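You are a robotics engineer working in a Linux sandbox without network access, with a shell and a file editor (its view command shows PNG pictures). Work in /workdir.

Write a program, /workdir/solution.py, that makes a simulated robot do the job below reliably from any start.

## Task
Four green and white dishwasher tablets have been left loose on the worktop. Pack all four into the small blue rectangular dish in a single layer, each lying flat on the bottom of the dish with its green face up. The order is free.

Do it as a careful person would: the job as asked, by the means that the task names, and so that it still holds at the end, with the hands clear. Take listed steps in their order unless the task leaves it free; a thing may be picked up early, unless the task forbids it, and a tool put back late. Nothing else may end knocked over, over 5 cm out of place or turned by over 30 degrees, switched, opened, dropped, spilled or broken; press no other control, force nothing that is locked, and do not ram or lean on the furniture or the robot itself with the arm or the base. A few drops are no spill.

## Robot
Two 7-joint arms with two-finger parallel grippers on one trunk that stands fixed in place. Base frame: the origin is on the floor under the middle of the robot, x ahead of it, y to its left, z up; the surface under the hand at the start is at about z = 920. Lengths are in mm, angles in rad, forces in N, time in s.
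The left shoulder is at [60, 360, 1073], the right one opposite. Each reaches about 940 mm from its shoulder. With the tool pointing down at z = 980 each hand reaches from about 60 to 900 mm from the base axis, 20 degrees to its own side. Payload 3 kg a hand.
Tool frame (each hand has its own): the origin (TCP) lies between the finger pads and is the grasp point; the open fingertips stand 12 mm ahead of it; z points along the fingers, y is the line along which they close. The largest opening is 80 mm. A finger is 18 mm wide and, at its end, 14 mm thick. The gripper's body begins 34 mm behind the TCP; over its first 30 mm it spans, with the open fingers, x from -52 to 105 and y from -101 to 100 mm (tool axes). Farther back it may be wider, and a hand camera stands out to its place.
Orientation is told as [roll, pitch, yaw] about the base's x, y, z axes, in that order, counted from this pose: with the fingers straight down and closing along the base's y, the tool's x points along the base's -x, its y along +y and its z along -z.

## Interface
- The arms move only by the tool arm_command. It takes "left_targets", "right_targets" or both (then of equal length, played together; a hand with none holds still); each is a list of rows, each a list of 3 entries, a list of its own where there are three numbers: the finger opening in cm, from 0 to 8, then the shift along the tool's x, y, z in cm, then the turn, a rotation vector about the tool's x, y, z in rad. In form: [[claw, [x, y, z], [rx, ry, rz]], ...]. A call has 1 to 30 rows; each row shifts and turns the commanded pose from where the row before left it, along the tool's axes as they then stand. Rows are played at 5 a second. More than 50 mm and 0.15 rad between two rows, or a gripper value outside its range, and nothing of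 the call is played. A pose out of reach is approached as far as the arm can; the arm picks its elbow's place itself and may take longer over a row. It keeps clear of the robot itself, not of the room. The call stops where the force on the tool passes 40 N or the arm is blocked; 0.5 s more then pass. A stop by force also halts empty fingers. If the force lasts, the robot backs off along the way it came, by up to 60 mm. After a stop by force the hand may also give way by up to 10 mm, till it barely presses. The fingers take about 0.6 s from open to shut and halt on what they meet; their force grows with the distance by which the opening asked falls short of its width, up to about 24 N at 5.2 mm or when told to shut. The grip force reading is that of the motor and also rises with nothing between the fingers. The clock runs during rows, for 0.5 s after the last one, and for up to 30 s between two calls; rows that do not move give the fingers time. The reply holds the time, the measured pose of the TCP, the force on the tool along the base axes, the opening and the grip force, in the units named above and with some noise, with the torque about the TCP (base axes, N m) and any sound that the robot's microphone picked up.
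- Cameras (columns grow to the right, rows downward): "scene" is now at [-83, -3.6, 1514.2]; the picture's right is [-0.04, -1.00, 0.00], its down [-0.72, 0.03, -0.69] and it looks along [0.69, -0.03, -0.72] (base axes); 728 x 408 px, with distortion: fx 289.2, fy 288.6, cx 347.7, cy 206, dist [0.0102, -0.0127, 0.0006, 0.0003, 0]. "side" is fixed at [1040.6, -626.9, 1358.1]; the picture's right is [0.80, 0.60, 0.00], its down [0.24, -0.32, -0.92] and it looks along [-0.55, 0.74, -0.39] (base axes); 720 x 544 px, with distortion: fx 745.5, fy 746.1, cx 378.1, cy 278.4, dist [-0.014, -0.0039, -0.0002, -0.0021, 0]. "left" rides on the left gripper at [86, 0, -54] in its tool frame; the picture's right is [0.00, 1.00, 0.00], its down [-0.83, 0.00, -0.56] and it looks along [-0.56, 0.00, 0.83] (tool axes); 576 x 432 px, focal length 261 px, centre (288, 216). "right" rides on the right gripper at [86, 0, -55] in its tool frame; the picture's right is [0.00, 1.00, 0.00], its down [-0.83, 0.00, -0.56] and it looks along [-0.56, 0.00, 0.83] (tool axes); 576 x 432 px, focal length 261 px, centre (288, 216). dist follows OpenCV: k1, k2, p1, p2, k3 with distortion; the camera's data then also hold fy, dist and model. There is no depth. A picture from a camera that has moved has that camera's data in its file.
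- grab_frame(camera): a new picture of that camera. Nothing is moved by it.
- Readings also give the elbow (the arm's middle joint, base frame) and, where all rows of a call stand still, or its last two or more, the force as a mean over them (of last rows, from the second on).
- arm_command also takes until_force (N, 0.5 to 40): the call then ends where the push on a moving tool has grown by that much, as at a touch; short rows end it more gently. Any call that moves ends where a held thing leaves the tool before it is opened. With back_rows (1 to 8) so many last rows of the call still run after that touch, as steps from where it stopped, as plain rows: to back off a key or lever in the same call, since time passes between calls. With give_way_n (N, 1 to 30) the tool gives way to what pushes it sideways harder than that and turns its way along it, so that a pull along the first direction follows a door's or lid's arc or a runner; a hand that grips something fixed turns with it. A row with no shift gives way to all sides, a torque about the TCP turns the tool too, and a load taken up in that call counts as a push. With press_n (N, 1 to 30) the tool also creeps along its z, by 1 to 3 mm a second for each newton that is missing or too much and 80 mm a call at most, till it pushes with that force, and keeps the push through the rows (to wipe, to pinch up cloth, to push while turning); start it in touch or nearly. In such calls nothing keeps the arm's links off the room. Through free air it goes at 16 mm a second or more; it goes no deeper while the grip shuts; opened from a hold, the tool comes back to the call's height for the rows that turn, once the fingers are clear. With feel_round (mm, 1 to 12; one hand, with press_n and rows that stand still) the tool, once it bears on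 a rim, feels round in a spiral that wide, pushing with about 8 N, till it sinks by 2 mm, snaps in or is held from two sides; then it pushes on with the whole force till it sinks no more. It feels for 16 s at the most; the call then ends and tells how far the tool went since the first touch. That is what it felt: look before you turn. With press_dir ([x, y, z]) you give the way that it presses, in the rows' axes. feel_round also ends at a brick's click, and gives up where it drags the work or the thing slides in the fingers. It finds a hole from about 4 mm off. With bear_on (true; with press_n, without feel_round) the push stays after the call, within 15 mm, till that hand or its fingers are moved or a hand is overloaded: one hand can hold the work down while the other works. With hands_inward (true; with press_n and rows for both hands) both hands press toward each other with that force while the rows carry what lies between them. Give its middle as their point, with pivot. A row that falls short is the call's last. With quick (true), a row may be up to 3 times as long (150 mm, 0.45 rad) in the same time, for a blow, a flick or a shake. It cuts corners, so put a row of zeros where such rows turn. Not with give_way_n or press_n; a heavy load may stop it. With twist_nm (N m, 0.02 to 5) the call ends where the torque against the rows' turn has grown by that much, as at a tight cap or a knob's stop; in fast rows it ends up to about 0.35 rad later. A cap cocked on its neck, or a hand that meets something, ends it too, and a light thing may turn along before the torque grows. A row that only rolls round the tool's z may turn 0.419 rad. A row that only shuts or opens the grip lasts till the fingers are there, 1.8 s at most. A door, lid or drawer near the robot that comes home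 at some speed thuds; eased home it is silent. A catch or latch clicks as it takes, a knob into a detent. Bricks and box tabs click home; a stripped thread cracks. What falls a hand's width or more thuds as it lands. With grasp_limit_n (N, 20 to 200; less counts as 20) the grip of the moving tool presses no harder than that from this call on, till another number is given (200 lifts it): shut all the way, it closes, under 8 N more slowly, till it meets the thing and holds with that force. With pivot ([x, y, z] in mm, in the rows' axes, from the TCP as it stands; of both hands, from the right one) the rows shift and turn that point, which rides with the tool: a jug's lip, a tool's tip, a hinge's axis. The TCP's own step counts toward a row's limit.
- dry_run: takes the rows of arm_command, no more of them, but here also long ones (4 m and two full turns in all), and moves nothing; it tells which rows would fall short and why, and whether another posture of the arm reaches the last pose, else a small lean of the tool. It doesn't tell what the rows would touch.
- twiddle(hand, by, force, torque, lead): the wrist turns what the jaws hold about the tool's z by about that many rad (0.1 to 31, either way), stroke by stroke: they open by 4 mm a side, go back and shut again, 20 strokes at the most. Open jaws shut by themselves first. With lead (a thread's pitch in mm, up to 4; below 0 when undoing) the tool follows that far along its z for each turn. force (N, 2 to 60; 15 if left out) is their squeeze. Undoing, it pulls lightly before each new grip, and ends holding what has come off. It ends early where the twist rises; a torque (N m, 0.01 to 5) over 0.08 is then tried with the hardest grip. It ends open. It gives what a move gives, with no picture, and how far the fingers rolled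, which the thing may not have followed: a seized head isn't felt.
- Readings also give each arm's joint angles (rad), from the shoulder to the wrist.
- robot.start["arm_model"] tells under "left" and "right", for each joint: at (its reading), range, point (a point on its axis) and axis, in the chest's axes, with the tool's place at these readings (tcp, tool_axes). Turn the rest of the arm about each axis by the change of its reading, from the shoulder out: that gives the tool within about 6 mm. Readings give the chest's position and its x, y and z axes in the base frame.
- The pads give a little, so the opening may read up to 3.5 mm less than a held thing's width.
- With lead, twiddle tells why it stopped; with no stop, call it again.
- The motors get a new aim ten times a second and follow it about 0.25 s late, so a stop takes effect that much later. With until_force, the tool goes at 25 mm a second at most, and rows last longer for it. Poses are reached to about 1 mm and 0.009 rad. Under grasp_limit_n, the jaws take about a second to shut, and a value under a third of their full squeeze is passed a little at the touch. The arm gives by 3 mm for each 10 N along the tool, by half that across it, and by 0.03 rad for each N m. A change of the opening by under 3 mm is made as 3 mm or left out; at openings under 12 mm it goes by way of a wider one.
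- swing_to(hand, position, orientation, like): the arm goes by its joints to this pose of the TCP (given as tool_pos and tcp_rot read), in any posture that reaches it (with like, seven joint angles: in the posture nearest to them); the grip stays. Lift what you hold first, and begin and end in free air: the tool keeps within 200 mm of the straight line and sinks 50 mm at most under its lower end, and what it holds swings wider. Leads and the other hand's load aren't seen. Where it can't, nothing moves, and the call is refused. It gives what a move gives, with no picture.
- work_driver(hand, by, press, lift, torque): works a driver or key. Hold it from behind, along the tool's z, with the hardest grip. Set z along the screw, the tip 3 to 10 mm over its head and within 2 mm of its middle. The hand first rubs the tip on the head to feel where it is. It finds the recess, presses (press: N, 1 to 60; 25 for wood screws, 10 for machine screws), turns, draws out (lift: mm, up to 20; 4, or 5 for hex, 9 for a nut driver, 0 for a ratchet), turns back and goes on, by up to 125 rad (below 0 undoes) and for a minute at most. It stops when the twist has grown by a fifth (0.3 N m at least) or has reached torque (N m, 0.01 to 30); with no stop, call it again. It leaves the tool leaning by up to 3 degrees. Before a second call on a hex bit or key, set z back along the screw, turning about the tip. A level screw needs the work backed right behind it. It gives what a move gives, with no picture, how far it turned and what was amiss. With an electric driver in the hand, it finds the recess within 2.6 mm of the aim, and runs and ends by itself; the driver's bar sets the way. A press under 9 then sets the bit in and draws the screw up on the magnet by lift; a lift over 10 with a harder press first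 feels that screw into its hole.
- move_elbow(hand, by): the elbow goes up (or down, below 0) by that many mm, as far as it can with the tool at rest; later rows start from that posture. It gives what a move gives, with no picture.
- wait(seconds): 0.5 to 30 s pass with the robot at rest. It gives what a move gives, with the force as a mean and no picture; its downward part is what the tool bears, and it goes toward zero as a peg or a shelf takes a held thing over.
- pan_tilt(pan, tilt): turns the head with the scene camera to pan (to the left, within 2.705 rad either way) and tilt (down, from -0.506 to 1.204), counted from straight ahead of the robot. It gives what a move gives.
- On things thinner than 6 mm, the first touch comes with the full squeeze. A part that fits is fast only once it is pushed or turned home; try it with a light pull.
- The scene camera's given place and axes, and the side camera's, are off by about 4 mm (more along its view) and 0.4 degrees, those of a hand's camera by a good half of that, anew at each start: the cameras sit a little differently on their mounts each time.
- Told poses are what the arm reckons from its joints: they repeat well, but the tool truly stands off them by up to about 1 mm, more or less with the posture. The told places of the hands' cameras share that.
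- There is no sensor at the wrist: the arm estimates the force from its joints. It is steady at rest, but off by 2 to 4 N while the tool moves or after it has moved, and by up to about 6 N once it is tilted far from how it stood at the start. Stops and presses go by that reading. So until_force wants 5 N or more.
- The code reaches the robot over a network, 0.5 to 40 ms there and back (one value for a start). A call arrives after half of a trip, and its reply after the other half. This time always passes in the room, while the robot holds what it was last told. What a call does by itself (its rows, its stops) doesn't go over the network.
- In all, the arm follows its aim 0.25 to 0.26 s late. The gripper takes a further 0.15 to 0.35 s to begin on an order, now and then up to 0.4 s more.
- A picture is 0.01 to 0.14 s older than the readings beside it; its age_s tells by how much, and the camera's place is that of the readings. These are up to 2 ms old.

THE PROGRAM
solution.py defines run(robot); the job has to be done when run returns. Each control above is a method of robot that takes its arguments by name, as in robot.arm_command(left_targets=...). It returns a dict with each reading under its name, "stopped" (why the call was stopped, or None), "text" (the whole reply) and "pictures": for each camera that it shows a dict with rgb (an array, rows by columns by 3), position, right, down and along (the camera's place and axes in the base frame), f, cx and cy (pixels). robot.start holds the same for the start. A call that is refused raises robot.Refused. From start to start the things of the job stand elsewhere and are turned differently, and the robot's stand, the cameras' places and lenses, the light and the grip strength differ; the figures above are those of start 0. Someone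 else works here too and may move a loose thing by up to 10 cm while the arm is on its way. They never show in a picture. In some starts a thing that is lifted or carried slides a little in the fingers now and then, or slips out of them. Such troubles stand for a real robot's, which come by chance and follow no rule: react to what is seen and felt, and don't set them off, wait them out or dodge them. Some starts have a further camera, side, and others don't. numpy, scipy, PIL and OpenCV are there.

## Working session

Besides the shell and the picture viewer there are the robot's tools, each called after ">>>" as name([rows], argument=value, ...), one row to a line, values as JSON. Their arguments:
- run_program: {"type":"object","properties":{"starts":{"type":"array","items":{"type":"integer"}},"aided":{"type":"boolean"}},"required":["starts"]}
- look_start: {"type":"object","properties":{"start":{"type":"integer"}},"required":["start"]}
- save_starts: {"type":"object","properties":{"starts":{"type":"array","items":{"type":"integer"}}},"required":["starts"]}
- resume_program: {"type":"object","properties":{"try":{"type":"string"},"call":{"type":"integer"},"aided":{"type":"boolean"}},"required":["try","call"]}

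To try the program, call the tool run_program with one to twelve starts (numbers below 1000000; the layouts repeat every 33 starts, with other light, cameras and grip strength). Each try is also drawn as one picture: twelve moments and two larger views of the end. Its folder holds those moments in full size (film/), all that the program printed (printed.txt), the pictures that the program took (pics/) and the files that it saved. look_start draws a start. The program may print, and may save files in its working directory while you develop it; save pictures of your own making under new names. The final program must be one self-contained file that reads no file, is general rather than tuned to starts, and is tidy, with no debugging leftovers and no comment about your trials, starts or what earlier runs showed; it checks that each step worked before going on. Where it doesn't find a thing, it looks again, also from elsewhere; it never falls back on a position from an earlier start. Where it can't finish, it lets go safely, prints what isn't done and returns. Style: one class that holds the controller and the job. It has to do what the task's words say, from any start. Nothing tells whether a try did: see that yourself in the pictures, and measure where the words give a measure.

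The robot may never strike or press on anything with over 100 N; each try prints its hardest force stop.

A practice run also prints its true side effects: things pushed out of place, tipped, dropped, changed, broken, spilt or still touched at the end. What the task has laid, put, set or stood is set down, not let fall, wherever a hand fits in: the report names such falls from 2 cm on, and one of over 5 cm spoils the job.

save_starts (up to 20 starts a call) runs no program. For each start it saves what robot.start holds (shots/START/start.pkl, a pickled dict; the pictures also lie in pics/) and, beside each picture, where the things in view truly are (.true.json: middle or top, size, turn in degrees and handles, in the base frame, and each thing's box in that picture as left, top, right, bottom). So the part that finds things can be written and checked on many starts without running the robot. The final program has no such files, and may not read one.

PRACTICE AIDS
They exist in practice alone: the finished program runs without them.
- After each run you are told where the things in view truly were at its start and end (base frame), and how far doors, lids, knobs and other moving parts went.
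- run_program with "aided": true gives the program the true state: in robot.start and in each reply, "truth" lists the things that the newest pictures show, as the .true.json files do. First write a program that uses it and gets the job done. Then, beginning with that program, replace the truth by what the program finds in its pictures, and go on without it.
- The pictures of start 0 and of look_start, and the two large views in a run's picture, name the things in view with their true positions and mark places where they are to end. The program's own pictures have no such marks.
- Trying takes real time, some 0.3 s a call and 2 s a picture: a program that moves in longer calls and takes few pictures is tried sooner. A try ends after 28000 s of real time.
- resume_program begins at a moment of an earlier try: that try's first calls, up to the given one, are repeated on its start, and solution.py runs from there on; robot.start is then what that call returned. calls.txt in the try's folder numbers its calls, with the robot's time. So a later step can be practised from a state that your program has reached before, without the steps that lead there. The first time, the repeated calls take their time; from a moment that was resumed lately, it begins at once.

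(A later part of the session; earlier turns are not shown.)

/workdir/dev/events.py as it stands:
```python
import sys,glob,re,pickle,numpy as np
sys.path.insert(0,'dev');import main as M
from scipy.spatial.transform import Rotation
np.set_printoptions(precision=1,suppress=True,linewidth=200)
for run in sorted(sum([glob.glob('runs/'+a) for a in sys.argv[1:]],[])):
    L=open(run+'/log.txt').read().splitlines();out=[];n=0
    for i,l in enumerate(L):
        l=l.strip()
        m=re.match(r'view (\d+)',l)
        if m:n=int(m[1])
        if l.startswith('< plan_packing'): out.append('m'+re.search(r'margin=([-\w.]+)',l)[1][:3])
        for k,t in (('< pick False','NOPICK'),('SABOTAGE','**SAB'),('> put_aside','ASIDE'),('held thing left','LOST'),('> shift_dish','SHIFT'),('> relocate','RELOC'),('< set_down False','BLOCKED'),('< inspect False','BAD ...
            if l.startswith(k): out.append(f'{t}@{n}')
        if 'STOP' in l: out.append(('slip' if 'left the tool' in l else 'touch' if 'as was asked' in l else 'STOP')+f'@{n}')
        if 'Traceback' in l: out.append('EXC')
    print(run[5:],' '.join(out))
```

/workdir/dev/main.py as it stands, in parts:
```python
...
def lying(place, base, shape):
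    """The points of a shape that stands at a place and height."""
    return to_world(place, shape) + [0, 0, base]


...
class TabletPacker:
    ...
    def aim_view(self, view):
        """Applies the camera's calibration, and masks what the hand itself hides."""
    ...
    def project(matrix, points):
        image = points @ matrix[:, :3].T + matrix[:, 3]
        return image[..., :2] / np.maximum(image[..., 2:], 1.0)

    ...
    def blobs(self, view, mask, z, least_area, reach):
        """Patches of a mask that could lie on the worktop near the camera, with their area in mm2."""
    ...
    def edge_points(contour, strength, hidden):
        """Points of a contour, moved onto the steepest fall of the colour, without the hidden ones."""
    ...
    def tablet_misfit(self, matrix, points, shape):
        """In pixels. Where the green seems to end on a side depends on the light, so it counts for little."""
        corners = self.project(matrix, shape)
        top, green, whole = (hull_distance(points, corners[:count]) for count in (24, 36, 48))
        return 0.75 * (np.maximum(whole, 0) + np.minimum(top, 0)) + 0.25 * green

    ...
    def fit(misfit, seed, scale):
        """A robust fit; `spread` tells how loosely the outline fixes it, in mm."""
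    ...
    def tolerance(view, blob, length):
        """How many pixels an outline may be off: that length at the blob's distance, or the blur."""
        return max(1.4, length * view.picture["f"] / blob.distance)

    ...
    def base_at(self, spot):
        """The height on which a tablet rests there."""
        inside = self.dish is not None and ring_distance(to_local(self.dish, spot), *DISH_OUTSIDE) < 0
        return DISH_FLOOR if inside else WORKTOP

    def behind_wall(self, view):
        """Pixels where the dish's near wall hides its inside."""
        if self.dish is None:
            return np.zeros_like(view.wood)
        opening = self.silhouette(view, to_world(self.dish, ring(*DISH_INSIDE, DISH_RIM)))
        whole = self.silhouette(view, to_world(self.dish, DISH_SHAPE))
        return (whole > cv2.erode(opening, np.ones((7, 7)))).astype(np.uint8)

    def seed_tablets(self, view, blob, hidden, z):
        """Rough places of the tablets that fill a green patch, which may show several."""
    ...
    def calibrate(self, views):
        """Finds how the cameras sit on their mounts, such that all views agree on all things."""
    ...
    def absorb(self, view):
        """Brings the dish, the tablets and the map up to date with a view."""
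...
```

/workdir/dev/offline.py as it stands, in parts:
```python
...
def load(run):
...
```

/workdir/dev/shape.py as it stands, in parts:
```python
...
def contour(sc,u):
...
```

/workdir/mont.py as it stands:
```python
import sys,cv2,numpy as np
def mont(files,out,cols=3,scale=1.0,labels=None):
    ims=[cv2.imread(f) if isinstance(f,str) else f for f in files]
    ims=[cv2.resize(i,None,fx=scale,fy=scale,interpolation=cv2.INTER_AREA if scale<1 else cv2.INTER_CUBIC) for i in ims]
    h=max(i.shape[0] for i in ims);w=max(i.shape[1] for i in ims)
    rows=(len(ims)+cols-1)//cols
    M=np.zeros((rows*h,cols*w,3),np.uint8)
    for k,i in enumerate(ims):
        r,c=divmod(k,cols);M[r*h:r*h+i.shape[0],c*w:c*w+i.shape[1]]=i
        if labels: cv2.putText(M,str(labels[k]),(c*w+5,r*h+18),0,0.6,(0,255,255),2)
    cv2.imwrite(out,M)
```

>>> run_program(starts=[233,234,260,248], aided=true)

```text
start 233: the program ran to its end; ended at 188 s after 117 calls; force stops 0; side effects: none; picture: runs/021_start233/film.png
truly, at the start (base frame, mm): dishwasher tablet middle [520.0, 100.0, 927.0], turned -90.0 degrees; tablet dish top [632.0, -40.0, 924.0], turned -42.0 degrees; dishwasher tablet middle [497.0, 30.0, 927.0], turned -69.0 degrees; dishwasher tablet middle [472.0, -69.0, 927.0], turned -153.0 degrees; dishwasher tablet middle [448.0, -119.0, 927.0], turned 0.0 degrees; dish brush middle [700.0, -280.0, 940.0], turned -88.0 degrees; spoon middle [698.0, 260.0, 929.0], turned -97.0 degrees; coffee tin lid middle [755.0, 105.0, 988.0], turned -90.0 degrees; mug middle [748.0, 425.0, 967.0], turned 155.0 degrees; right hot plate heat dial middle [793.0, -370.0, 963.0], turned to 210.0 degrees (shut 210.0, open 0.0); teaspoon middle [765.0,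 275.0, 927.0], turned -76.0 degrees; kettle lid middle [941.0, 159.0, 1135.0], turned to -0.0 degrees (shut 0.0, open 82.0); ground coffee tin middle [755.0, 105.0, 955.0], turned -90.0 degrees; kitchen scale tare button middle [849.0, 330.0, 939.0], slid to -0.0 (shut 0.0, open 2.0); left hot plate heat dial middle [793.0, -140.0, 963.0], turned to 210.0 degrees (shut 210.0, open 0.0); tumbler middle [705.0, 545.0, 966.0], turned -90.0 degrees
truly, at the end (base frame, mm): dishwasher tablet middle [642.0, -25.0, 931.0], turned -42.0 degrees; tablet dish top [632.0, -40.0, 924.0], turned -42.0 degrees; dishwasher tablet middle [620.0, -52.0, 931.0], turned -41.0 degrees; dishwasher tablet middle [660.0, -68.0, 931.0], turned -133.0 degrees; dishwasher tablet middle [599.0, -14.0, 931.0], turned 48.0 degrees; tumbler middle [705.0, 545.0, 966.0], turned -90.0 degrees; dish brush middle [700.0, -280.0, 940.0], turned -88.0 degrees; mug middle [748.0, 425.0, 967.0], turned 155.0 degrees; spoon middle [698.0, 260.0, 929.0], turned -97.0 degrees; espresso cup middle [755.0, 640.0, 948.0], turned -140.0 degrees
truly, parts that move: right hot plate heat dial turns from 210 (shut) to 0 (open) degrees: 210 at the start, 210 to 210 on the way, 210 at the end; kettle lid turns from 0 (shut) to 82 (open) degrees: -0 at the start, -0 to -0 on the way, -0 at the end; kitchen scale tare button slides from 0 (shut) to 2 (open) mm: -0 at the start, -0 to -0 on the way, -0 at the end; left hot plate heat dial turns from 210 (shut) to 0 (open) degrees: 210 at the start, 210 to 210 on the way, 210 at the end; kettle switch turns from 0 (shut) to 14 (open) degrees: 0 at the start, 0 to 0 on the way, 0 at the end; store cupboard drawer slides from 0 (shut) to 585 (open) mm: 0 at the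 start, 0 to 0 on the way, 0 at the end; top drawer slides from 0 (shut) to 585 (open) mm: 0 at the start, 0 to 0 on the way, 0 at the end
All four tablets lie flat in the dish, green face up.

start 234: the program ran to its end; ended at 131 s after 79 calls; force stops 0; side effects: none; picture: runs/021_start234/film.png
truly, at the start (base frame, mm): dishwasher tablet middle [671.0, 272.0, 927.0], turned -23.0 degrees; tablet dish top [750.0, 72.0, 924.0], turned -14.0 degrees; dishwasher tablet middle [603.0, 183.0, 927.0], turned 48.0 degrees; dishwasher tablet middle [633.0, 54.0, 927.0], turned 25.0 degrees; dishwasher tablet middle [523.0, -69.0, 927.0], turned -61.0 degrees; dish brush middle [750.0, -180.0, 940.0], turned -88.0 degrees; spoon middle [748.0, 360.0, 929.0], turned -97.0 degrees; coffee tin lid middle [805.0, 205.0, 988.0], turned -90.0 degrees; ground coffee tin middle [805.0, 205.0, 955.0], turned -90.0 degrees; right hot plate heat dial middle [843.0, -270.0, 963.0], turned to 210.0 degrees (shut 210.0, open 0.0); left hot plate heat dial middle [843.0, -40.0, 963.0], turned to 210.0 degrees (shut 210.0, open 0.0); tablet dish middle [750.0, 72.0, 934.0], turned -14.0 degrees; teaspoon middle [815.0, 375.0, 927.0], turned -76.0 degrees
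truly, at the end (base frame, mm): dishwasher tablet middle [783.0, 59.0, 931.0], turned -44.0 degrees; tablet dish top [750.0, 72.0, 924.0], turned -14.0 degrees; dishwasher tablet middle [757.0, 84.0, 931.0], turned 46.0 degrees; dishwasher tablet middle [715.0, 88.0, 931.0], turned -14.0 degrees; dishwasher tablet middle [727.0, 51.0, 931.0], turned -14.0 degrees; spoon middle [748.0, 360.0, 929.0], turned -97.0 degrees; tumbler middle [755.0, 645.0, 966.0], turned -90.0 degrees
truly, parts that move: right hot plate heat dial turns from 210 (shut) to 0 (open) degrees: 210 at the start, 210 to 210 on the way, 210 at the end; left hot plate heat dial turns from 210 (shut) to 0 (open) degrees: 210 at the start, 210 to 210 on the way, 210 at the end; kettle switch turns from 0 (shut) to 14 (open) degrees: 0 at the start, 0 to 0 on the way, 0 at the end; kettle lid turns from 0 (shut) to 82 (open) degrees: -0 at the start, -0 to -0 on the way, -0 at the end; store cupboard drawer slides from 0 (shut) to 585 (open) mm: 0 at the start, 0 to 0 on the way, 0 at the end; top drawer slides from 0 (shut) to 585 (open) mm: 0 at the start, 0 to 0 on the way, 0 at the end; kitchen scale tare button slides from 0 (shut) to 2 (open) mm: -0 at the start, -0 to -0 on the way, -0 at the end
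All four tablets lie flat in the dish, green face up.

start 260: the program ran to its end; ended at 191 s after 105 calls; force stops 0; side effects: none; picture: runs/021_start260/film.png
truly, at the start (base frame, mm): dishwasher tablet middle [586.0, 124.0, 927.0], turned -112.0 degrees; tablet dish top [802.0, 7.0, 924.0], turned -69.0 degrees; dishwasher tablet middle [700.0, 68.0, 927.0], turned 98.0 degrees; dishwasher tablet middle [686.0, -28.0, 927.0], turned -30.0 degrees; dishwasher tablet middle [717.0, -244.0, 927.0], turned -109.0 degrees; spoon middle [798.0, 310.0, 929.0], turned -97.0 degrees; coffee tin lid middle [855.0, 155.0, 988.0], turned -90.0 degrees; dish brush middle [800.0, -230.0, 940.0], turned -88.0 degrees; teaspoon middle [865.0, 325.0, 927.0], turned -76.0 degrees; ground coffee tin middle [855.0, 155.0, 955.0], turned -90.0 degrees; mug middle [848.0, 475.0, 967.0], turned 155.0 degrees; tablet dish middle [802.0, 7.0, 934.0], turned -69.0 degrees; left hot plate heat dial middle [893.0, -90.0, 963.0], turned to 210.0 degrees (shut 210.0, open 0.0); tumbler middle [805.0, 595.0, 966.0], turned -90.0 degrees; right hot plate heat dial middle [893.0, -320.0, 963.0], turned to 210.0 degrees (shut 210.0, open 0.0); kitchen scale tare button middle [949.0, 380.0, 939.0], slid to -0.0 (shut 0.0, open 2.0)
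truly, at the end (base frame, mm): dishwasher tablet middle [817.0, 14.0, 931.0], turned -159.0 degrees; tablet dish top [802.0, 7.0, 924.0], turned -69.0 degrees; dishwasher tablet middle [781.0, -1.0, 931.0], turned 112.0 degrees; dishwasher tablet middle [815.0, -26.0, 931.0], turned -149.0 degrees; dishwasher tablet middle [789.0, 42.0, 931.0], turned -168.0 degrees
truly, parts that move: left hot plate heat dial turns from 210 (shut) to 0 (open) degrees: 210 at the start, 210 to 210 on the way, 210 at the end; right hot plate heat dial turns from 210 (shut) to 0 (open) degrees: 210 at the start, 210 to 210 on the way, 210 at the end; kitchen scale tare button slides from 0 (shut) to 2 (open) mm: -0 at the start, -0 to -0 on the way, -0 at the end; kettle switch turns from 0 (shut) to 14 (open) degrees: 0 at the start, 0 to 0 on the way, 0 at the end; kettle lid turns from 0 (shut) to 82 (open) degrees: -0 at the start, -0 to -0 on the way, -0 at the end; store cupboard drawer slides from 0 (shut) to 585 (open) mm: 0 at the start, 0 to 0 on the way, 0 at the end; top drawer slides from 0 (shut) to 585 (open) mm: 0 at the start, 0 to 0 on the way, 0 at the end
All four tablets lie flat in the dish, green face up.

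start 248: the program ran to its end; ended at 170 s after 98 calls; force stops 0; side effects: none; picture: runs/021_start248/film.png
truly, at the start (base frame, mm): dishwasher tablet middle [468.0, 99.0, 927.0], turned 56.0 degrees; tablet dish top [701.0, 4.0, 924.0], turned -109.0 degrees; dishwasher tablet middle [593.0, 36.0, 927.0], turned 163.0 degrees; dishwasher tablet middle [586.0, -156.0, 927.0], turned -157.0 degrees; dishwasher tablet middle [546.0, -248.0, 927.0], turned 30.0 degrees; coffee tin lid middle [805.0, 155.0, 988.0], turned -90.0 degrees; spoon middle [748.0, 310.0, 929.0], turned -97.0 degrees; ground coffee tin middle [805.0, 155.0, 955.0], turned -90.0 degrees; dish brush middle [750.0, -230.0, 940.0], turned -88.0 degrees; teaspoon middle [815.0, 325.0, 927.0], turned -76.0 degrees; tablet dish middle [701.0, 4.0, 934.0], turned -109.0 degrees; kettle switch middle [893.0, 157.0, 958.0], turned to 0.0 degrees (shut 0.0, open 14.0); right hot plate heat dial middle [843.0, -320.0, 963.0], turned to 210.0 degrees (shut 210.0, open 0.0); kettle lid middle [991.0, 209.0, 1135.0], turned to -0.0 degrees (shut 0.0, open 82.0); mug middle [798.0, 475.0, 967.0], turned 155.0 degrees; left hot plate heat dial middle [843.0, -90.0, 963.0], turned to 210.0 degrees (shut 210.0, open 0.0)
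truly, at the end (base frame, mm): dishwasher tablet middle [714.0, 42.0, 931.0], turned 161.0 degrees; tablet dish top [701.0, 4.0, 924.0], turned -109.0 degrees; dishwasher tablet middle [687.0, -34.0, 931.0], turned 161.0 degrees; dishwasher tablet middle [685.0, 10.0, 931.0], turned -109.0 degrees; dishwasher tablet middle [717.0, -1.0, 931.0], turned 72.0 degrees; tumbler middle [755.0, 595.0, 966.0], turned -90.0 degrees
truly, parts that move: kettle switch turns from 0 (shut) to 14 (open) degrees: 0 at the start, 0 to 0 on the way, 0 at the end; right hot plate heat dial turns from 210 (shut) to 0 (open) degrees: 210 at the start, 210 to 210 on the way, 210 at the end; kettle lid turns from 0 (shut) to 82 (open) degrees: -0 at the start, -0 to -0 on the way, -0 at the end; left hot plate heat dial turns from 210 (shut) to 0 (open) degrees: 210 at the start, 210 to 210 on the way, 210 at the end; store cupboard drawer slides from 0 (shut) to 585 (open) mm: 0 at the start, 0 to 0 on the way, 0 at the end; top drawer slides from 0 (shut) to 585 (open) mm: 0 at the start, 0 to 0 on the way, 0 at the end
All four tablets lie flat in the dish, green face up.
```

```bash
cd /workdir; cp dev/final_v1.py solution.py; python3 dev/events.py '021*'; cut -c1-330 runs/021_start233/log.txt | grep -v -E "> travel|< travel" | head -60
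```

```text
021_start233 survey@0 exam@8 m6.0 NOPICK@13 exam@15 m6.0 NOPICK@20 exam@22 m6.0 m6.0 m5.8 m6.0 touch@40
021_start234 survey@0 m3.8 m4.0 m4.0 m3.8
021_start248 survey@0 m6.0 m6.0 m6.0 m6.0 touch@30
021_start260 survey@0 m3.7 m3.7 m3.7 m4.3 RELOC@20 ASIDE@21 exam@24 m4.3
 > survey t=0.0  
     #1 arm_command l n=9 t=2.6 p=[ 379.8  479.7 1119.9] r=[ 0. -0.  0.] F=[-0.8  0.  -0.6] w=80.0 e=1367  
     #2 arm_command r n=9 t=5.0 p=[ 558.1  -69.4 1080.1] r=[0. 0. 0.] F=[ 1.2 -0.3 -0.4] w=80.0 e=1381  
     #4 arm_command r n=15 t=8.6 p=[ 617.8  -45.9 1096.5] r=[ 0.  -0.   1.7] F=[ 1.4  1.1 -0.9] w=80.0 e=1355  
     #6 arm_command r n=14 t=12.1 p=[ 635.4 -102.5 1095.9] r=[ 0.    0.42 -2.98] F=[-0.5  2.  -0.8] w=80.0 e=1384  
     #8 arm_command r n=27 t=18.1 p=[ 380.6 -480.1 1119.4] r=[ 0.  0. -0.] F=[ 1.2 -0.3  1.1] w=80.0 e=1368  
     #9 arm_command l n=15 t=21.6 p=[ 566.4  -10.4 1079.9] r=[0. 0. 0.] F=[-0.1 -1.7 -1. ] w=80.0 e=1360  
     #11 arm_command l n=15 t=25.2 p=[ 622.7  -32.8 1096.3] r=[-0.   0.  -1.7] F=[-1.1 -0.2 -0.2] w=80.0 e=1319  
     #13 arm_command l n=14 t=28.6 p=[ 637.6   15.4 1095.5] r=[-0.    0.42  2.98] F=[ 0.   0.  -0.6] w=80.0 e=1365  
   view None left dish ('[630.57 -41.47   2.4 ]', '') [('[519.08  99.07   1.57]', 920.0, '')] known 1 0
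   view None right dish ('[630.28 -41.71   2.4 ]', '') [] known 1 0
   view 1 right dish ('[629.84 -41.46   2.4 ]', 'err[-2.2 -1.5 -0.4]') [('[519.09  98.91   1.57]', 920.0, 'err[-0.9 -1.1  0.2]'), ('[495.61  28.94   1.95]', 920.0, 'err[-1.4 -1.1  0.7]'), ('[470.24 -70.     0.47]', 920.0, 'err[-1.8 -1.   0.1]')] known 3 0
   view 2 right dish ('[629.55 -41.31   2.41]', 'err[-2.5 -1.3 -0.1]') [('[518.37  98.58   1.57]', 920.0, 'err[-1.6 -1.4  0. ]'), ('[495.09  29.     1.94]', 920.0, 'err[-1.9 -1.   0.3]'), ('[469.85 -69.75   0.47]', 920.0, 'err[-2.2 -0.8  0. ]'), ('[ 445.4  -119.87   -0.01]', 920.0, 'err[-2.6 -0.9 -0.8]')] known 4 0
   view 3 right dish ('[630.16 -41.16   2.4 ]', 'err[-1.8 -1.2 -0.4]') [('[ 446.1  -118.99   -0.02]', 920.0, 'err[-1.9  0.  -0.9]'), ('[470.22 -69.3    0.47]', 920.0, 'err[-1.8 -0.3 -0.1]'), ('[518.8   99.13   1.56]', 920.0, 'err[-1.2 -0.9 -0.5]')] known 4 0
   view 4 left dish ('[630.88 -40.87   2.41]', 'err[-1.1 -0.9 -0.2]') [('[519.29  99.52   1.57]', 920.0, 'err[-0.7 -0.5 -0.3]'), ('[495.99  29.36   1.94]', 920.0, 'err[-1.  -0.6  0.2]'), ('[470.44 -69.87   0.47]', 920.0, 'err[-1.6 -0.9 -0.1]')] known 4 0
   view 5 left dish ('[630.49 -40.92   2.41]', 'err[-1.5 -0.9  0.1]') [('[ 445.86 -120.34   -0.02]', 920.0, 'err[-2.1 -1.3 -0.9]'), ('[470.09 -69.93   0.46]', 920.0, 'err[-1.9 -0.9 -0.5]'), ('[496.1   29.66   1.94]', 920.0, 'err[-0.9 -0.3  0. ]')] known 4 0
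   view 6 left dish ('[631.42 -41.7    2.4 ]', 'err[-0.6 -1.7 -0.4]') [('[469.72 -71.37   0.49]', 920.0, 'err[-2.3 -2.4  1.3]'), ('[519.95  99.75   1.57]', 920.0, 'err[-0.  -0.3 -0. ]')] known 3 0
 > inspect t=28.6 [] 
     #15 arm_command l n=5 t=34.9 p=[ 582.7  -90.3 1060.7] r=[0.01 0.42 3.  ] F=[0.4 1.9 0.5] w=80.0 e=1345  
   view 7 left dish ('[632.36 -40.28   2.4 ]', 'err[ 0.4 -0.3 -0.2]') [('[ 446.14 -119.26   -0.02]', 920.0, 'err[-1.9 -0.3 -1. ]'), ('[471.22 -69.03   0.48]', 920.0, 'err[-0.8 -0.   0.6]'), ('[520.69 100.3    1.55]', 920.0, 'err[ 0.7  0.3 -1.4]')] known 3 0
     #17 arm_command l n=4 t=36.6 p=[ 598.6   19.  1061. ] r=[0.01 0.42 3.  ] F=[ 0.5 -1.2 -0.1] w=80.0 e=1375  
   view 8 left dish ('[632.06 -41.19   2.4 ]', 'err[ 0.1 -1.2 -0.3]') [] known 2 0
 < inspect True cpu 0.7
 > examine t=36.6 [[632.06 -41.19]] 
     #19 arm_command l n=4 t=38.3 p=[ 572.6  -96.9 1060.2] r=[0.   0.42 2.86] F=[-1.1  0.3  1.1] w=80.0 e=1348  
   view 9 left dish ('[632.4  -40.59   2.4 ]', 'err[ 0.4 -0.6 -0.2]') [('[ 446.53 -119.2    -0.02]', 920.0, 'err[-1.5 -0.2 -1.4]'), ('[471.46 -69.21   0.47]', 920.0, 'err[-0.5 -0.2 -0.2]')] known 2 0
     #21 arm_command l n=4 t=40.0 p=[ 535.2  -12.2 1060.4] r=[-0.    0.42  2.86] F=[ 1.3 -0.1  0.8] w=80.0 e=1387  
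   view 10 left dish ('[632.54 -40.79   2.41]', 'err[ 0.5 -0.8 -0.2]') [] known 2 0
     #23 arm_command l n=4 t=41.7 p=[ 612.2   37.7 1060.6] r=[-0.    0.42  2.85] F=[-0.2  0.   0.1] w=80.0 e=1375  
   view 11 left dish ('[631.68 -41.35   2.4 ]', 'err[-0.3 -1.3 -0.3]') [('[520.45 100.25   1.58]', 920.0, 'err[0.4 0.2 0.3]')] known 3 0
     #25 arm_command l n=4 t=43.4 p=[ 650.1  -46.3 1060.1] r=[-0.    0.42  2.85] F=[0. 2. 0.] w=80.0 e=1332  
   view 12 left dish ('[632.06 -40.59   2.4 ]', 'err[ 0.1 -0.6 -0.3]') [('[469.76 -69.72   0.45]', 920.0, 'err[-2.2 -0.7 -1.2]')] known 3 0
   > find_stray t=43.4  
 > plan_packing t=43.4  
 < plan_packing {cost=0.05, margin=6.00, slots=[[  0.    18.     0.    35.    11.5    0.  ]  [  0.   -18.     0.    35.    11.5    0.  ]  [ 40.     0.     1.57  35.     6.     0.02]  [-40.     0.     1.57  35.     6.     0.02]]} cpu 0.9
 > plan_transfer t=43.4 [[ 0.  18.   0.  35.  11.5  0. ]] 
 < plan_transfer [{hand=left, pose=[520.45 100.25 934.5    0.01   0.  ], span=35.00, opening=49.00, cost=0.02}, [619.94 -53.91 938.5    0.83   0.  ]] cpu 0.0
 > pick t=43.4 [{hand=left, pose=[520.45 100.25 934.5    0.01   0.  ], span=35.00, opening=49.00, cost=0.02}] 
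     #27 arm_command l n=28 t=54.6 p=[521.4 100.  979. ] r=[-0. -0.  0.] F=[ 0.3  0.3 -1.3] w=49.0 e=1383  
   view 13 left dish None [] known 3 0
 < pick False cpu 0.2
 > inspect t=54.6 [] 
     #29 arm_command l n=21 t=59.6 p=[ 635.9 -109.4 1060.6] r=[ 0.    0.42 -2.44] F=[-0.4  1.5 -0.6] w=80.0 e=1270  
   view 14 left dish ('[630.89 -39.76   2.41]', 'err[-1.1  0.2 -0.2]') [('[495.88  30.61   5.08]', 920.0, 'err[-1.1  0.6  0.3]')] known 4 0
     #31 arm_command l n=4 t=61.4 p=[ 565.1  -25.1 1060. ] r=[ 0.    0.42 -2.44] F=[ 0.8 -0.8  0.7] w=80.0 e=1355  
   view 15 left dish ('[631.58 -41.31   2.4 ]', 'err[-0.4 -1.3 -0.4]') [('[ 445.59 -121.09   -0.01]', 920.0, 'err[-2.4 -2.1 -0.8]'), ('[470.47 -70.65   0.48]', 920.0, 'err[-1.5 -1.7  0.6]'), ('[520.27  99.3    1.58]', 920.0, 'err[ 0.3 -0.7  0.8]')] known 3 0
 < inspect True cpu 0.8
 > examine t=61.4 [[520.45 100.25]] 
     #33 arm_command l n=3 t=62.8 p=[ 549.4   24.8 1060.3] r=[-0.    0.42 -2.24] F=[1.4 0.5 0.3] w=80.0 e=1370  
   view 16 left dish ('[632.18 -41.7    2.4 ]', 'err[ 0.2 -1.7 -0.5]') [('[470.   -70.49   0.47]', 920.0, 'err[-2.  -1.5 -0.3]'), ('[496.6   29.36   1.94]', 920.0, 'err[-0.4 -0.6  0.1]'), ('[519.73  99.96   1.58]', 920.0, 'err[-0.3 -0.   0.4]')] known 4 0
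     #35 arm_command l n=4 t=64.6 p=[ 457.    20.2 1059.9] r=[ 0.    0.42 -2.24] F=[ 0.8  0.2 -0.3] w=80.0 e=1391  
   view 17 left dish None [('[ 446.75 -120.86   -0.01]', 920.0, 'err[-1.3 -1.9 -0.5]'), ('[471.24 -69.98   0.47]', 920.0, 'err[-0.8 -1.   0.1]'), ('[497.48  29.67   1.94]', 920.0, 'err[ 0.5 -0.3  0.1]'), ('[520.37 100.04   1.56]', 920.0, 'err[ 0.4  0.  -0.7]')] known 4 0
     #37 arm_command l n=4 t=66.4 p=[ 439.5  111.5 1060.1] r=[ 0.    0.42 -2.24] F=[-0.4 -0.7 -0.5] w=80.0 e=1396  
   view 18 left dish None [('[520.33  99.45   1.56]', 920.0, 'err[ 0.3 -0.6 -0.4]')] known 4 0
     #39 arm_command l n=4 t=68.1 p=[ 532.2  115.7 1059.6] r=[ 0.    0.42 -2.24] F=[-0.2 -0.8  1. ] w=80.0 e=1392  
   view 19 left dish None [('[495.84  28.74   1.94]', 920.0, 'err[-1.2 -1.3  0. ]'), ('[519.13  99.32   1.58]', 920.0, 'err[-0.9 -0.7  0.5]')] known 4 0
 > plan_packing t=68.1  
 < plan_packing {cost=0.05, margin=6.00, slots=[[  0.   -18.     0.    35.    11.5    0.  ]  [  0.    18.     0.    35.    11.5    0.  ]  [-40.     0.     1.57  35.     6.     0.02]  [ 40.     0.     1.57  35.     6.     0.02]]} cpu 1.0
 > plan_transfer t=68.1 [[  0.  -18.    0.   35.   11.5   0. ]] 
 < plan_transfer [{hand=left, pose=[495.84  28.74 934.5    0.37   0.  ], span=35.00, opening=49.00, cost=0.01}, [644.35 -28.44 938.5    0.83   0.  ]] cpu 0.1
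```

```bash
cd /workdir; cat dev/offline.py | head -60; sed -n 80,130p dev/wrap.py; cat dev/stray.py | head -40
```

```text
import sys;sys.path.insert(0,'.');sys.path.insert(0,'dev')
import pickle,glob,time,numpy as np,cv2
import main as M
from types import SimpleNamespace as NS
np.set_printoptions(precision=1,suppress=True,linewidth=200)
def load(run):
    st=pickle.load(open(run+'/start.pkl','rb'))
    P=M.TabletPacker(NS(start=st))
    views=[P.make_view(h,st['pictures'][h]) for h in M.SIDE];truth={}
    for f in sorted(glob.glob(run+'/snap*.pkl')):
        r=pickle.load(open(f,'rb'));(h,c),=r['pictures'].items();P.readings=r['st'];views.append(P.make_view(h,c))
        for t in r.get('truth',[]):
            if 'tablet' in t['name'] and 'centre' in t: truth[tuple(t['centre'])]=t
    return P,views,list(truth.values())
def err(place,truth):
    t=min(truth,key=lambda t:np.hypot(*(place[:2]-t['centre'][:2])))
    return np.r_[place[:2]-t['centre'][:2],np.degrees(M.half_turn(place[2]-np.radians(t['yaw'])))]
def mapimg(P):
    P.clearance(np.zeros((1,3)))
    H=(P.distances<0.1).sum(0)
    im=cv2.applyColorMap((H*7).astype(np.uint8),cv2.COLORMAP_TURBO);im[H==0]=255;im[(H==0)&~P.seen[0]]=200
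    px=lambda q:np.rint((q[:,:2]-M.MAP_ORIGIN[:2])/M.CELL).astype(np.int32)
    if P.dish is not None: cv2.polylines(im,[px(M.to_world(P.dish,M.ring(*M.DISH_OUTSIDE,0)))],True,(255,0,0))
    for t in P.tablets: cv2.polylines(im,[px(M.to_world(t.place,M.ring(17.5,12.5,1,0)))],True,(0,160,0))
    return im,px
if __name__=='__main__':
    from mont import mont
    from feas import layout
    ims=[]
    for run in sys.argv[1:]:
        P,views,truth=load(run);t=time.time()
        P.calibrate(views);print(run,'edge',P.front_edge,'mount',P.mount,round(time.time()-t,1));t=time.time()
        for v in views:
            P.absorb(v)
            print('  ',v.hand,'dish',err(v.dish.place,truth) if v.dish else None,[err(x.place,truth) for x in v.tablets])
        print('absorb',time.time()-t);t=time.time()
        im,px=mapimg(P);print('dist',time.time()-t);t=time.time()
        tin=layout(int(run.split('start')[1])%33)[0]
        cv2.polylines(im,[px(M.ring(45.5,45.5,45.5,0,8)+[*tin,0]),px(M.ring(135,230,1,0)+[tin[0]+180,tin[1]-360,0])],True,(255,0,255))
        ims.append(np.rot90(im[::-1],1).copy())
        p=P.plan_packing(P.dish,P.tablets);print('plan',p.margin,p.cost,time.time()-t);t=time.time()
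        if p.margin<3.5:
            s=P.plan_dish_shift();print('shift',s and (s.goal-P.dish,s.margin,s.cost,s.pinch.hand,s.pinch.poses[0],len(s.blocking)),time.time()-t)
    mont(ims,'/tmp/a.png',2,1.7)
    def grab_frame(self, camera):
        r = self.r.grab_frame(camera=camera)
        self.n += 1
        self.k += 1
        r["pictures"][camera]["n"] = self.n
        r["pictures"][camera]["truth"] = r.get("truth")
        st = {k: v for k, v in self.last.items() if k not in ("pictures", "truth")}
        _pickle.dump(dict(r, st=st), open(f"snap{self.n:03d}_{camera}.pkl", "wb"))
        return r

    def __getattr__(self, name):
        def call(**k):
            r = self.last = getattr(self.r, name)(**k)
            self.k += 1
            hand = "left" if "left_targets" in k or k.get("hand") == "left" else "right"
            rows = k.get(hand + "_targets", [])
            T = [t for t in r.get("truth") or [] if t["name"] == "dishwasher tablet"]
            if T and 10 < r[hand + "_grip_width"] < 36.5:
                p, y = np.array(r[hand + "_tool_pos"]), r[hand + "_tcp_rot"][2]
                t = min(T, key=lambda t: np.linalg.norm(t["centre"] - p))
                _say("held", np.r_[to_local((*p[:2], y), np.array(t["centre"])), t["centre"][2] - p[2]].round(1), t.get("tilt", ""))
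            extra = [l for l in r["text"].splitlines() if any(w in l for w in ("sound", "heard", "short", "reach"))]
            _say(f"#{self.k} {name} {hand[0]} n={len(rows)} t={r['time']:.1f} p={np.array(r[hand + '_tool_pos'])} r={np.array(r[hand + '_tcp_rot'])} "
                 f"F={np.array(r[hand + '_force'])} w={r[hand + '_grip_width']} e={r[hand + '_elbow'][2]:.0f}",
                 "STOP " + str(r["stopped"]) if r["stopped"] else "", extra or "")
            return r
        return call


def run(robot):
    global _log
    _log = open("log.txt", "w")
    try:
        TabletPacker(_Robot(robot)).run()
    except Exception:
        _say(_tb.format_exc())
        print("EXCEPTION", _tb.format_exc()[-600:])
"""replay a run's views and, at each find_stray in its log, fit and draw"""
import sys,re;sys.path.insert(0,'/workdir/dev')
from offline import *
from mont import mont
from itertools import product
def cases(run):
    L=open(run+'/log.txt').read().splitlines();n=0;spot=None;out=[]
    for l in L:
        l=l.strip();m=re.match(r'view (\d+)',l)
        if m:n=int(m[1])
        if l.startswith('> examine'): spot=np.array([float(x) for x in re.findall(r'-?\d+\.?\d*',l.split('[[')[1])[:2]])
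        if l.startswith('> find_stray'): out.append((n,spot))
    return out
def state(run,upto):
    P,views,_=load(run);P.calibrate(views[:8])
    for v in views[:upto+2]: P.aim_view(v)
    for v in views[:8]+views[upto-4:upto+2]: P.absorb(v)
    a,b=views[upto-4:upto-2]
    P.tablets=P.loose()+[x for x in a.tablets if x.base==M.DISH_FLOOR and any(M.place_gap(x.place,y.place,8)<3 for y in b.tablets)]
    truth=pickle.load(open(glob.glob(f'{run}/snap{upto:03d}*')[0],'rb')).get('truth',[])
    return P,views[upto-2:upto+2],[t for t in truth if t['name']=='dishwasher tablet']
def draw(P,views,s,spot):
    ims=[]
    for v in views:
        im=v.picture['rgb'][...,::-1].copy();c=P.project(v.matrix,np.r_[s.middle if s else np.r_[spot,930]])
        x0,y0=int(np.clip(c[0]-60,0,456)),int(np.clip(c[1]-60,0,312));im=cv2.resize(im[y0:y0+120,x0:x0+120],None,fx=2.5,fy=2.5,interpolation=cv2.INTER_CUBIC)
        if s:
            C=np.array(list(product((-1,1),repeat=3)));p=(P.project(v.matrix,s.middle+C*M.SIZE/2@s.axes.T)-[x0,y0]+.5)*2.5
            for i in range(8):
                for j in range(i):
                    if (C[i]!=C[j]).sum()==1: cv2.line(im,tuple(p[i].astype(int).tolist()),tuple(p[j].astype(int).tolist()),(0,255,255) if C[i,2]+C[j,2]==2 else (0,0,255),1)
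        ims.append(im)
    return ims
if __name__=='__main__':
    ims=[]
    for a in sys.argv[1:]:
        run,*ks=a.split(':');run='runs/'+run
        for n,spot in cases(run):
            if ks and str(n) not in ks: continue
            P,views,truth=state(run,n);t=time.time();s=P.find_stray(views,spot,[])
```

```bash
cd /workdir; cat > dev/why.py <<'E'
import sys;sys.path.insert(0,'/workdir/dev')
from offline import *
from mont import mont
run='runs/'+sys.argv[1]
P,views,truth=load(run);P.calibrate(views[:8]);print(P.mount)
for v in views[:8]: P.absorb(v)
ims=[]
for n in map(int,sys.argv[2:]):
    view=views[n+1];P.aim_view(view)
    hidden=view.hidden|P.behind_wall(view)
    for blob in P.blobs(view,view.green,933,300,480):
        base=P.base_at(blob.middle)
        points=P.edge_points(blob.contour,view.greenness,hidden)
        seeds=P.seed_tablets(view,blob,hidden,base+12)
        if not seeds or len(points)<15: print(n,blob.middle,'noseed',blob.area);continue
        mis=lambda values: np.array([P.tablet_misfit(view.matrix,points,M.lying(pl,base,M.TABLET_SHAPE)) for pl in values.reshape(-1,3)])
        starts=[seeds] if len(seeds)>1 else [seeds,[seeds[0]+[0,0,np.pi/2]]]
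        best=min((P.fit(lambda v:mis(v).min(0),np.ravel(s),(1,1,1/20)*len(s)) for s in starts),key=lambda f:f.cost)
        tol=P.tolerance(view,blob,0.65); e=mis(best.values).min(0)
        print(n,blob.middle,'close %.2f tol %.2f spread %.2f'%((best.errors<tol).mean(),tol,best.spread),'signed q',np.percentile(e,[10,30,50,70,90]),'dist',round(blob.distance))
        c=blob.contour.mean(0);x0,y0=int(np.clip(c[0]-50,0,476)),int(np.clip(c[1]-50,0,332))
        im=cv2.resize(view.picture['rgb'][y0:y0+100,x0:x0+100,::-1].copy(),None,fx=3.5,fy=3.5,interpolation=cv2.INTER_CUBIC)
        for p in points: cv2.circle(im,tuple(((p-[x0,y0]+.5)*3.5).astype(int).tolist()),1,(0,0,255),-1)
        for pl in best.values.reshape(-1,3):
            q=(P.project(view.matrix,M.lying(pl,base,M.TABLET_SHAPE))-[x0,y0]+.5)*3.5
            for k,col in((24,(255,0,0)),(48,(0,255,255))): cv2.polylines(im,[cv2.convexHull(q[:k].astype(np.int32))],True,col,1)
        cv2.putText(im,'%d %.2f'%(n,(best.errors<tol).mean()),(4,16),0,.5,(0,0,255),1);ims.append(im)
mont(ims[:12],'/tmp/a.png',4,1)
E
python3 dev/why.py 021_start233 8 10 13 20 18
```

```text
{'left': array([-4.4, -2.2, -0.5, -0.3, -3. , -2.2]), 'right': array([ 0.4,  0.7,  2.9, -0.3,  0.3, -2.6])}
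8 [503.9  27.7] noseed 347.120504072911
8 [525.9  95.6] noseed 346.3973083826713
10 [ 457.5 -121.4] noseed 311.30194640229456
10 [524.8  94.8] close 1.00 tol 1.40 spread 1.06 signed q [-0.  -0.   0.   0.   0.1] dist 253
10 [502.6  28.6] noseed 334.3088828215259
10 [475.8 -69.6] close 0.65 tol 1.40 spread 0.44 signed q [-8.2 -2.1 -0.4 -0.2 -0.1] dist 244
13 [518.7  97.8] close 0.68 tol 1.40 spread 0.68 signed q [-3.4 -3.1 -0.8 -0.1  0.3] dist 131
13 [498.2  33.1] noseed 304.88213575509144
20 [496.3  25.9] close 0.67 tol 1.40 spread 0.99 signed q [-3.3 -2.8 -1.  -0.8 -0.5] dist 133
20 [472.5 -70. ] noseed 491.72679548169253
18 [ 448.  -118.5] noseed 846.7021099271951
18 [499.8  30.6] close 0.68 tol 1.40 spread 0.66 signed q [-2.9 -1.4 -0.4 -0.3  0. ] dist 247
18 [521.2 100.1] close 0.73 tol 1.40 spread 0.40 signed q [-1.9 -0.8 -0.4 -0.   0.1] dist 224
```

View /tmp/a.png

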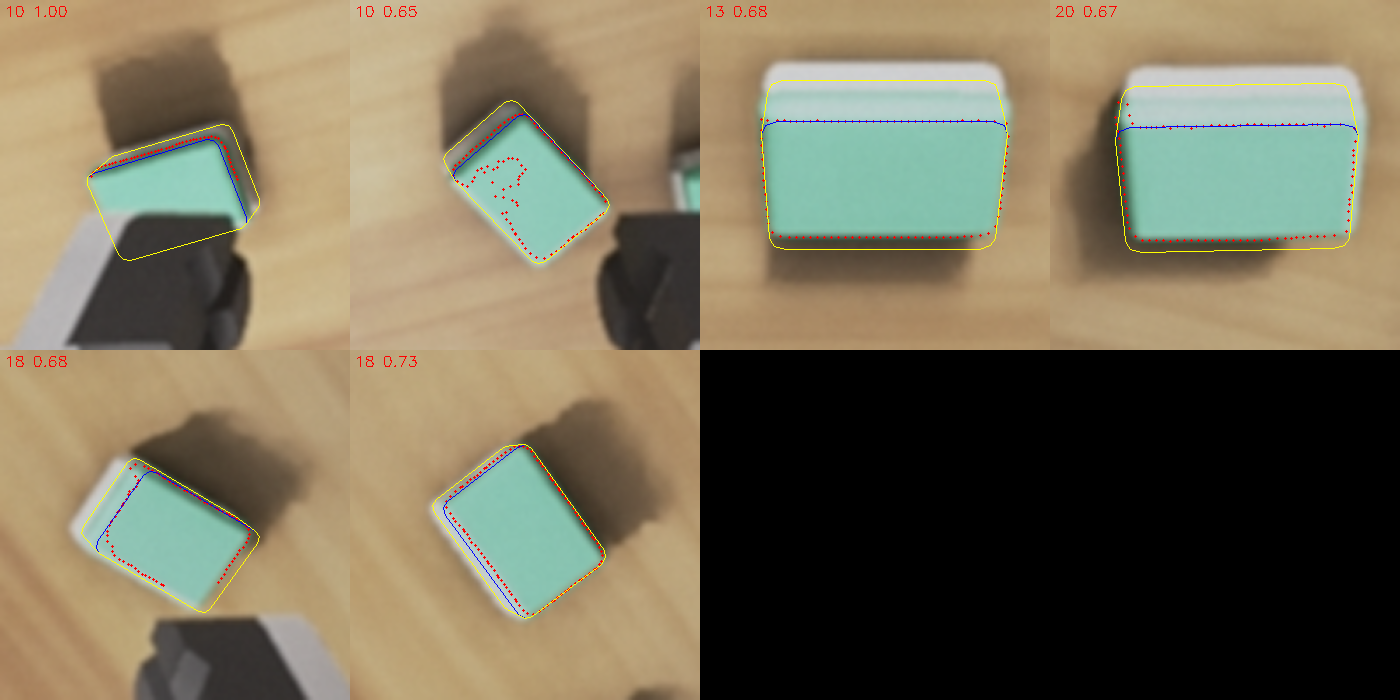

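>>> save_starts(starts=[300,301,302,303,304,305,306,307,308,309,310,311,312,313,314,315,316,317,318,319])

```text
shots/300: start.pkl, pics/000_scene.true.json, pics/000_right.true.json, pics/000_left.true.json, pics/000_side.true.json
shots/301: start.pkl, pics/000_scene.true.json, pics/000_right.true.json, pics/000_left.true.json, pics/000_side.true.json
shots/302: start.pkl, pics/000_scene.true.json, pics/000_right.true.json, pics/000_left.true.json, pics/000_side.true.json
shots/303: start.pkl, pics/000_scene.true.json, pics/000_right.true.json, pics/000_left.true.json, pics/000_side.true.json
shots/304: start.pkl, pics/000_scene.true.json, pics/000_right.true.json, pics/000_left.true.json, pics/000_side.true.json
shots/305: start.pkl, pics/000_scene.true.json, pics/000_right.true.json, pics/000_left.true.json, pics/000_side.true.json
shots/306: start.pkl, pics/000_scene.true.json, pics/000_right.true.json, pics/000_left.true.json, pics/000_side.true.json
shots/307: start.pkl, pics/000_scene.true.json, pics/000_right.true.json, pics/000_left.true.json, pics/000_side.true.json
shots/308: start.pkl, pics/000_scene.true.json, pics/000_right.true.json, pics/000_left.true.json, pics/000_side.true.json
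shots/309: start.pkl, pics/000_scene.true.json, pics/000_right.true.json, pics/000_left.true.json, pics/000_side.true.json
shots/310: start.pkl, pics/000_scene.true.json, pics/000_right.true.json, pics/000_left.true.json, pics/000_side.true.json
shots/311: start.pkl, pics/000_scene.true.json, pics/000_right.true.json, pics/000_left.true.json, pics/000_side.true.json
shots/312: start.pkl, pics/000_scene.true.json, pics/000_right.true.json, pics/000_left.true.json, pics/000_side.true.json
shots/313: start.pkl, pics/000_scene.true.json, pics/000_right.true.json, pics/000_left.true.json, pics/000_side.true.json
shots/314: start.pkl, pics/000_scene.true.json, pics/000_right.true.json, pics/000_left.true.json, pics/000_side.true.json
shots/315: start.pkl, pics/000_scene.true.json, pics/000_right.true.json, pics/000_left.true.json, pics/000_side.true.json
shots/316: start.pkl, pics/000_scene.true.json, pics/000_right.true.json, pics/000_left.true.json, pics/000_side.true.json
shots/317: start.pkl, pics/000_scene.true.json, pics/000_right.true.json, pics/000_left.true.json, pics/000_side.true.json
shots/318: start.pkl, pics/000_scene.true.json, pics/000_right.true.json, pics/000_left.true.json, pics/000_side.true.json
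shots/319: start.pkl, pics/000_scene.true.json, pics/000_right.true.json, pics/000_left.true.json, pics/000_side.true.json
```

```bash
cd /workdir; ls shots | wc -l; ls shots/3/pics; cat shots/3/pics/000_left.true.json | head -c 900; df -h /workdir | tail -1
```

```text
60
000_left.json
000_left.png
000_left.true.json
000_right.json
000_right.png
000_right.true.json
000_scene.json
000_scene.png
000_scene.true.json
000_side.json
000_side.png
000_side.true.json
{"time_s": 0.0, "things": [{"name": "dishwasher tablet", "centre": [671.0, 272.0, 927.0], "size": [35.0, 25.0, 13.0], "yaw": -23.0, "tilt": 0, "foot_top_z": [920.0, 933.0], "box": [276, 222, 299, 248]}, {"name": "tablet dish", "top": [750.0, 72.0, 924.0], "size": [124.0, 84.0], "yaw": -14.0}, {"name": "dishwasher tablet", "centre": [603.0, 183.0, 927.0], "size": [35.0, 25.0, 13.0], "yaw": 48.0, "tilt": 0, "foot_top_z": [920.0, 933.0], "box": [204, 180, 236, 210]}, {"name": "dishwasher tablet", "centre": [633.0, 54.0, 927.0], "size": [35.0, 25.0, 13.0], "yaw": 25.0, "tilt": 0, "foot_top_z": [920.0, 933.0], "box": [114, 200, 148, 228]}, {"name": "dishwasher tablet", "centre": [523.0, -69.0, 927.0], "size": [35.0, 25.0, 13.0], "yaw": -61.0, "tilt": 0, "foot_top_z": [920.0, 933.0], "box": [0, 122, 16, 150]}, {"name": "dish brush", "centre": [750.0, -180.0, 940.0], "size": [250.0, 50.0, 39.0]/dev/vda        252G  6.3G   75G   8% /
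```

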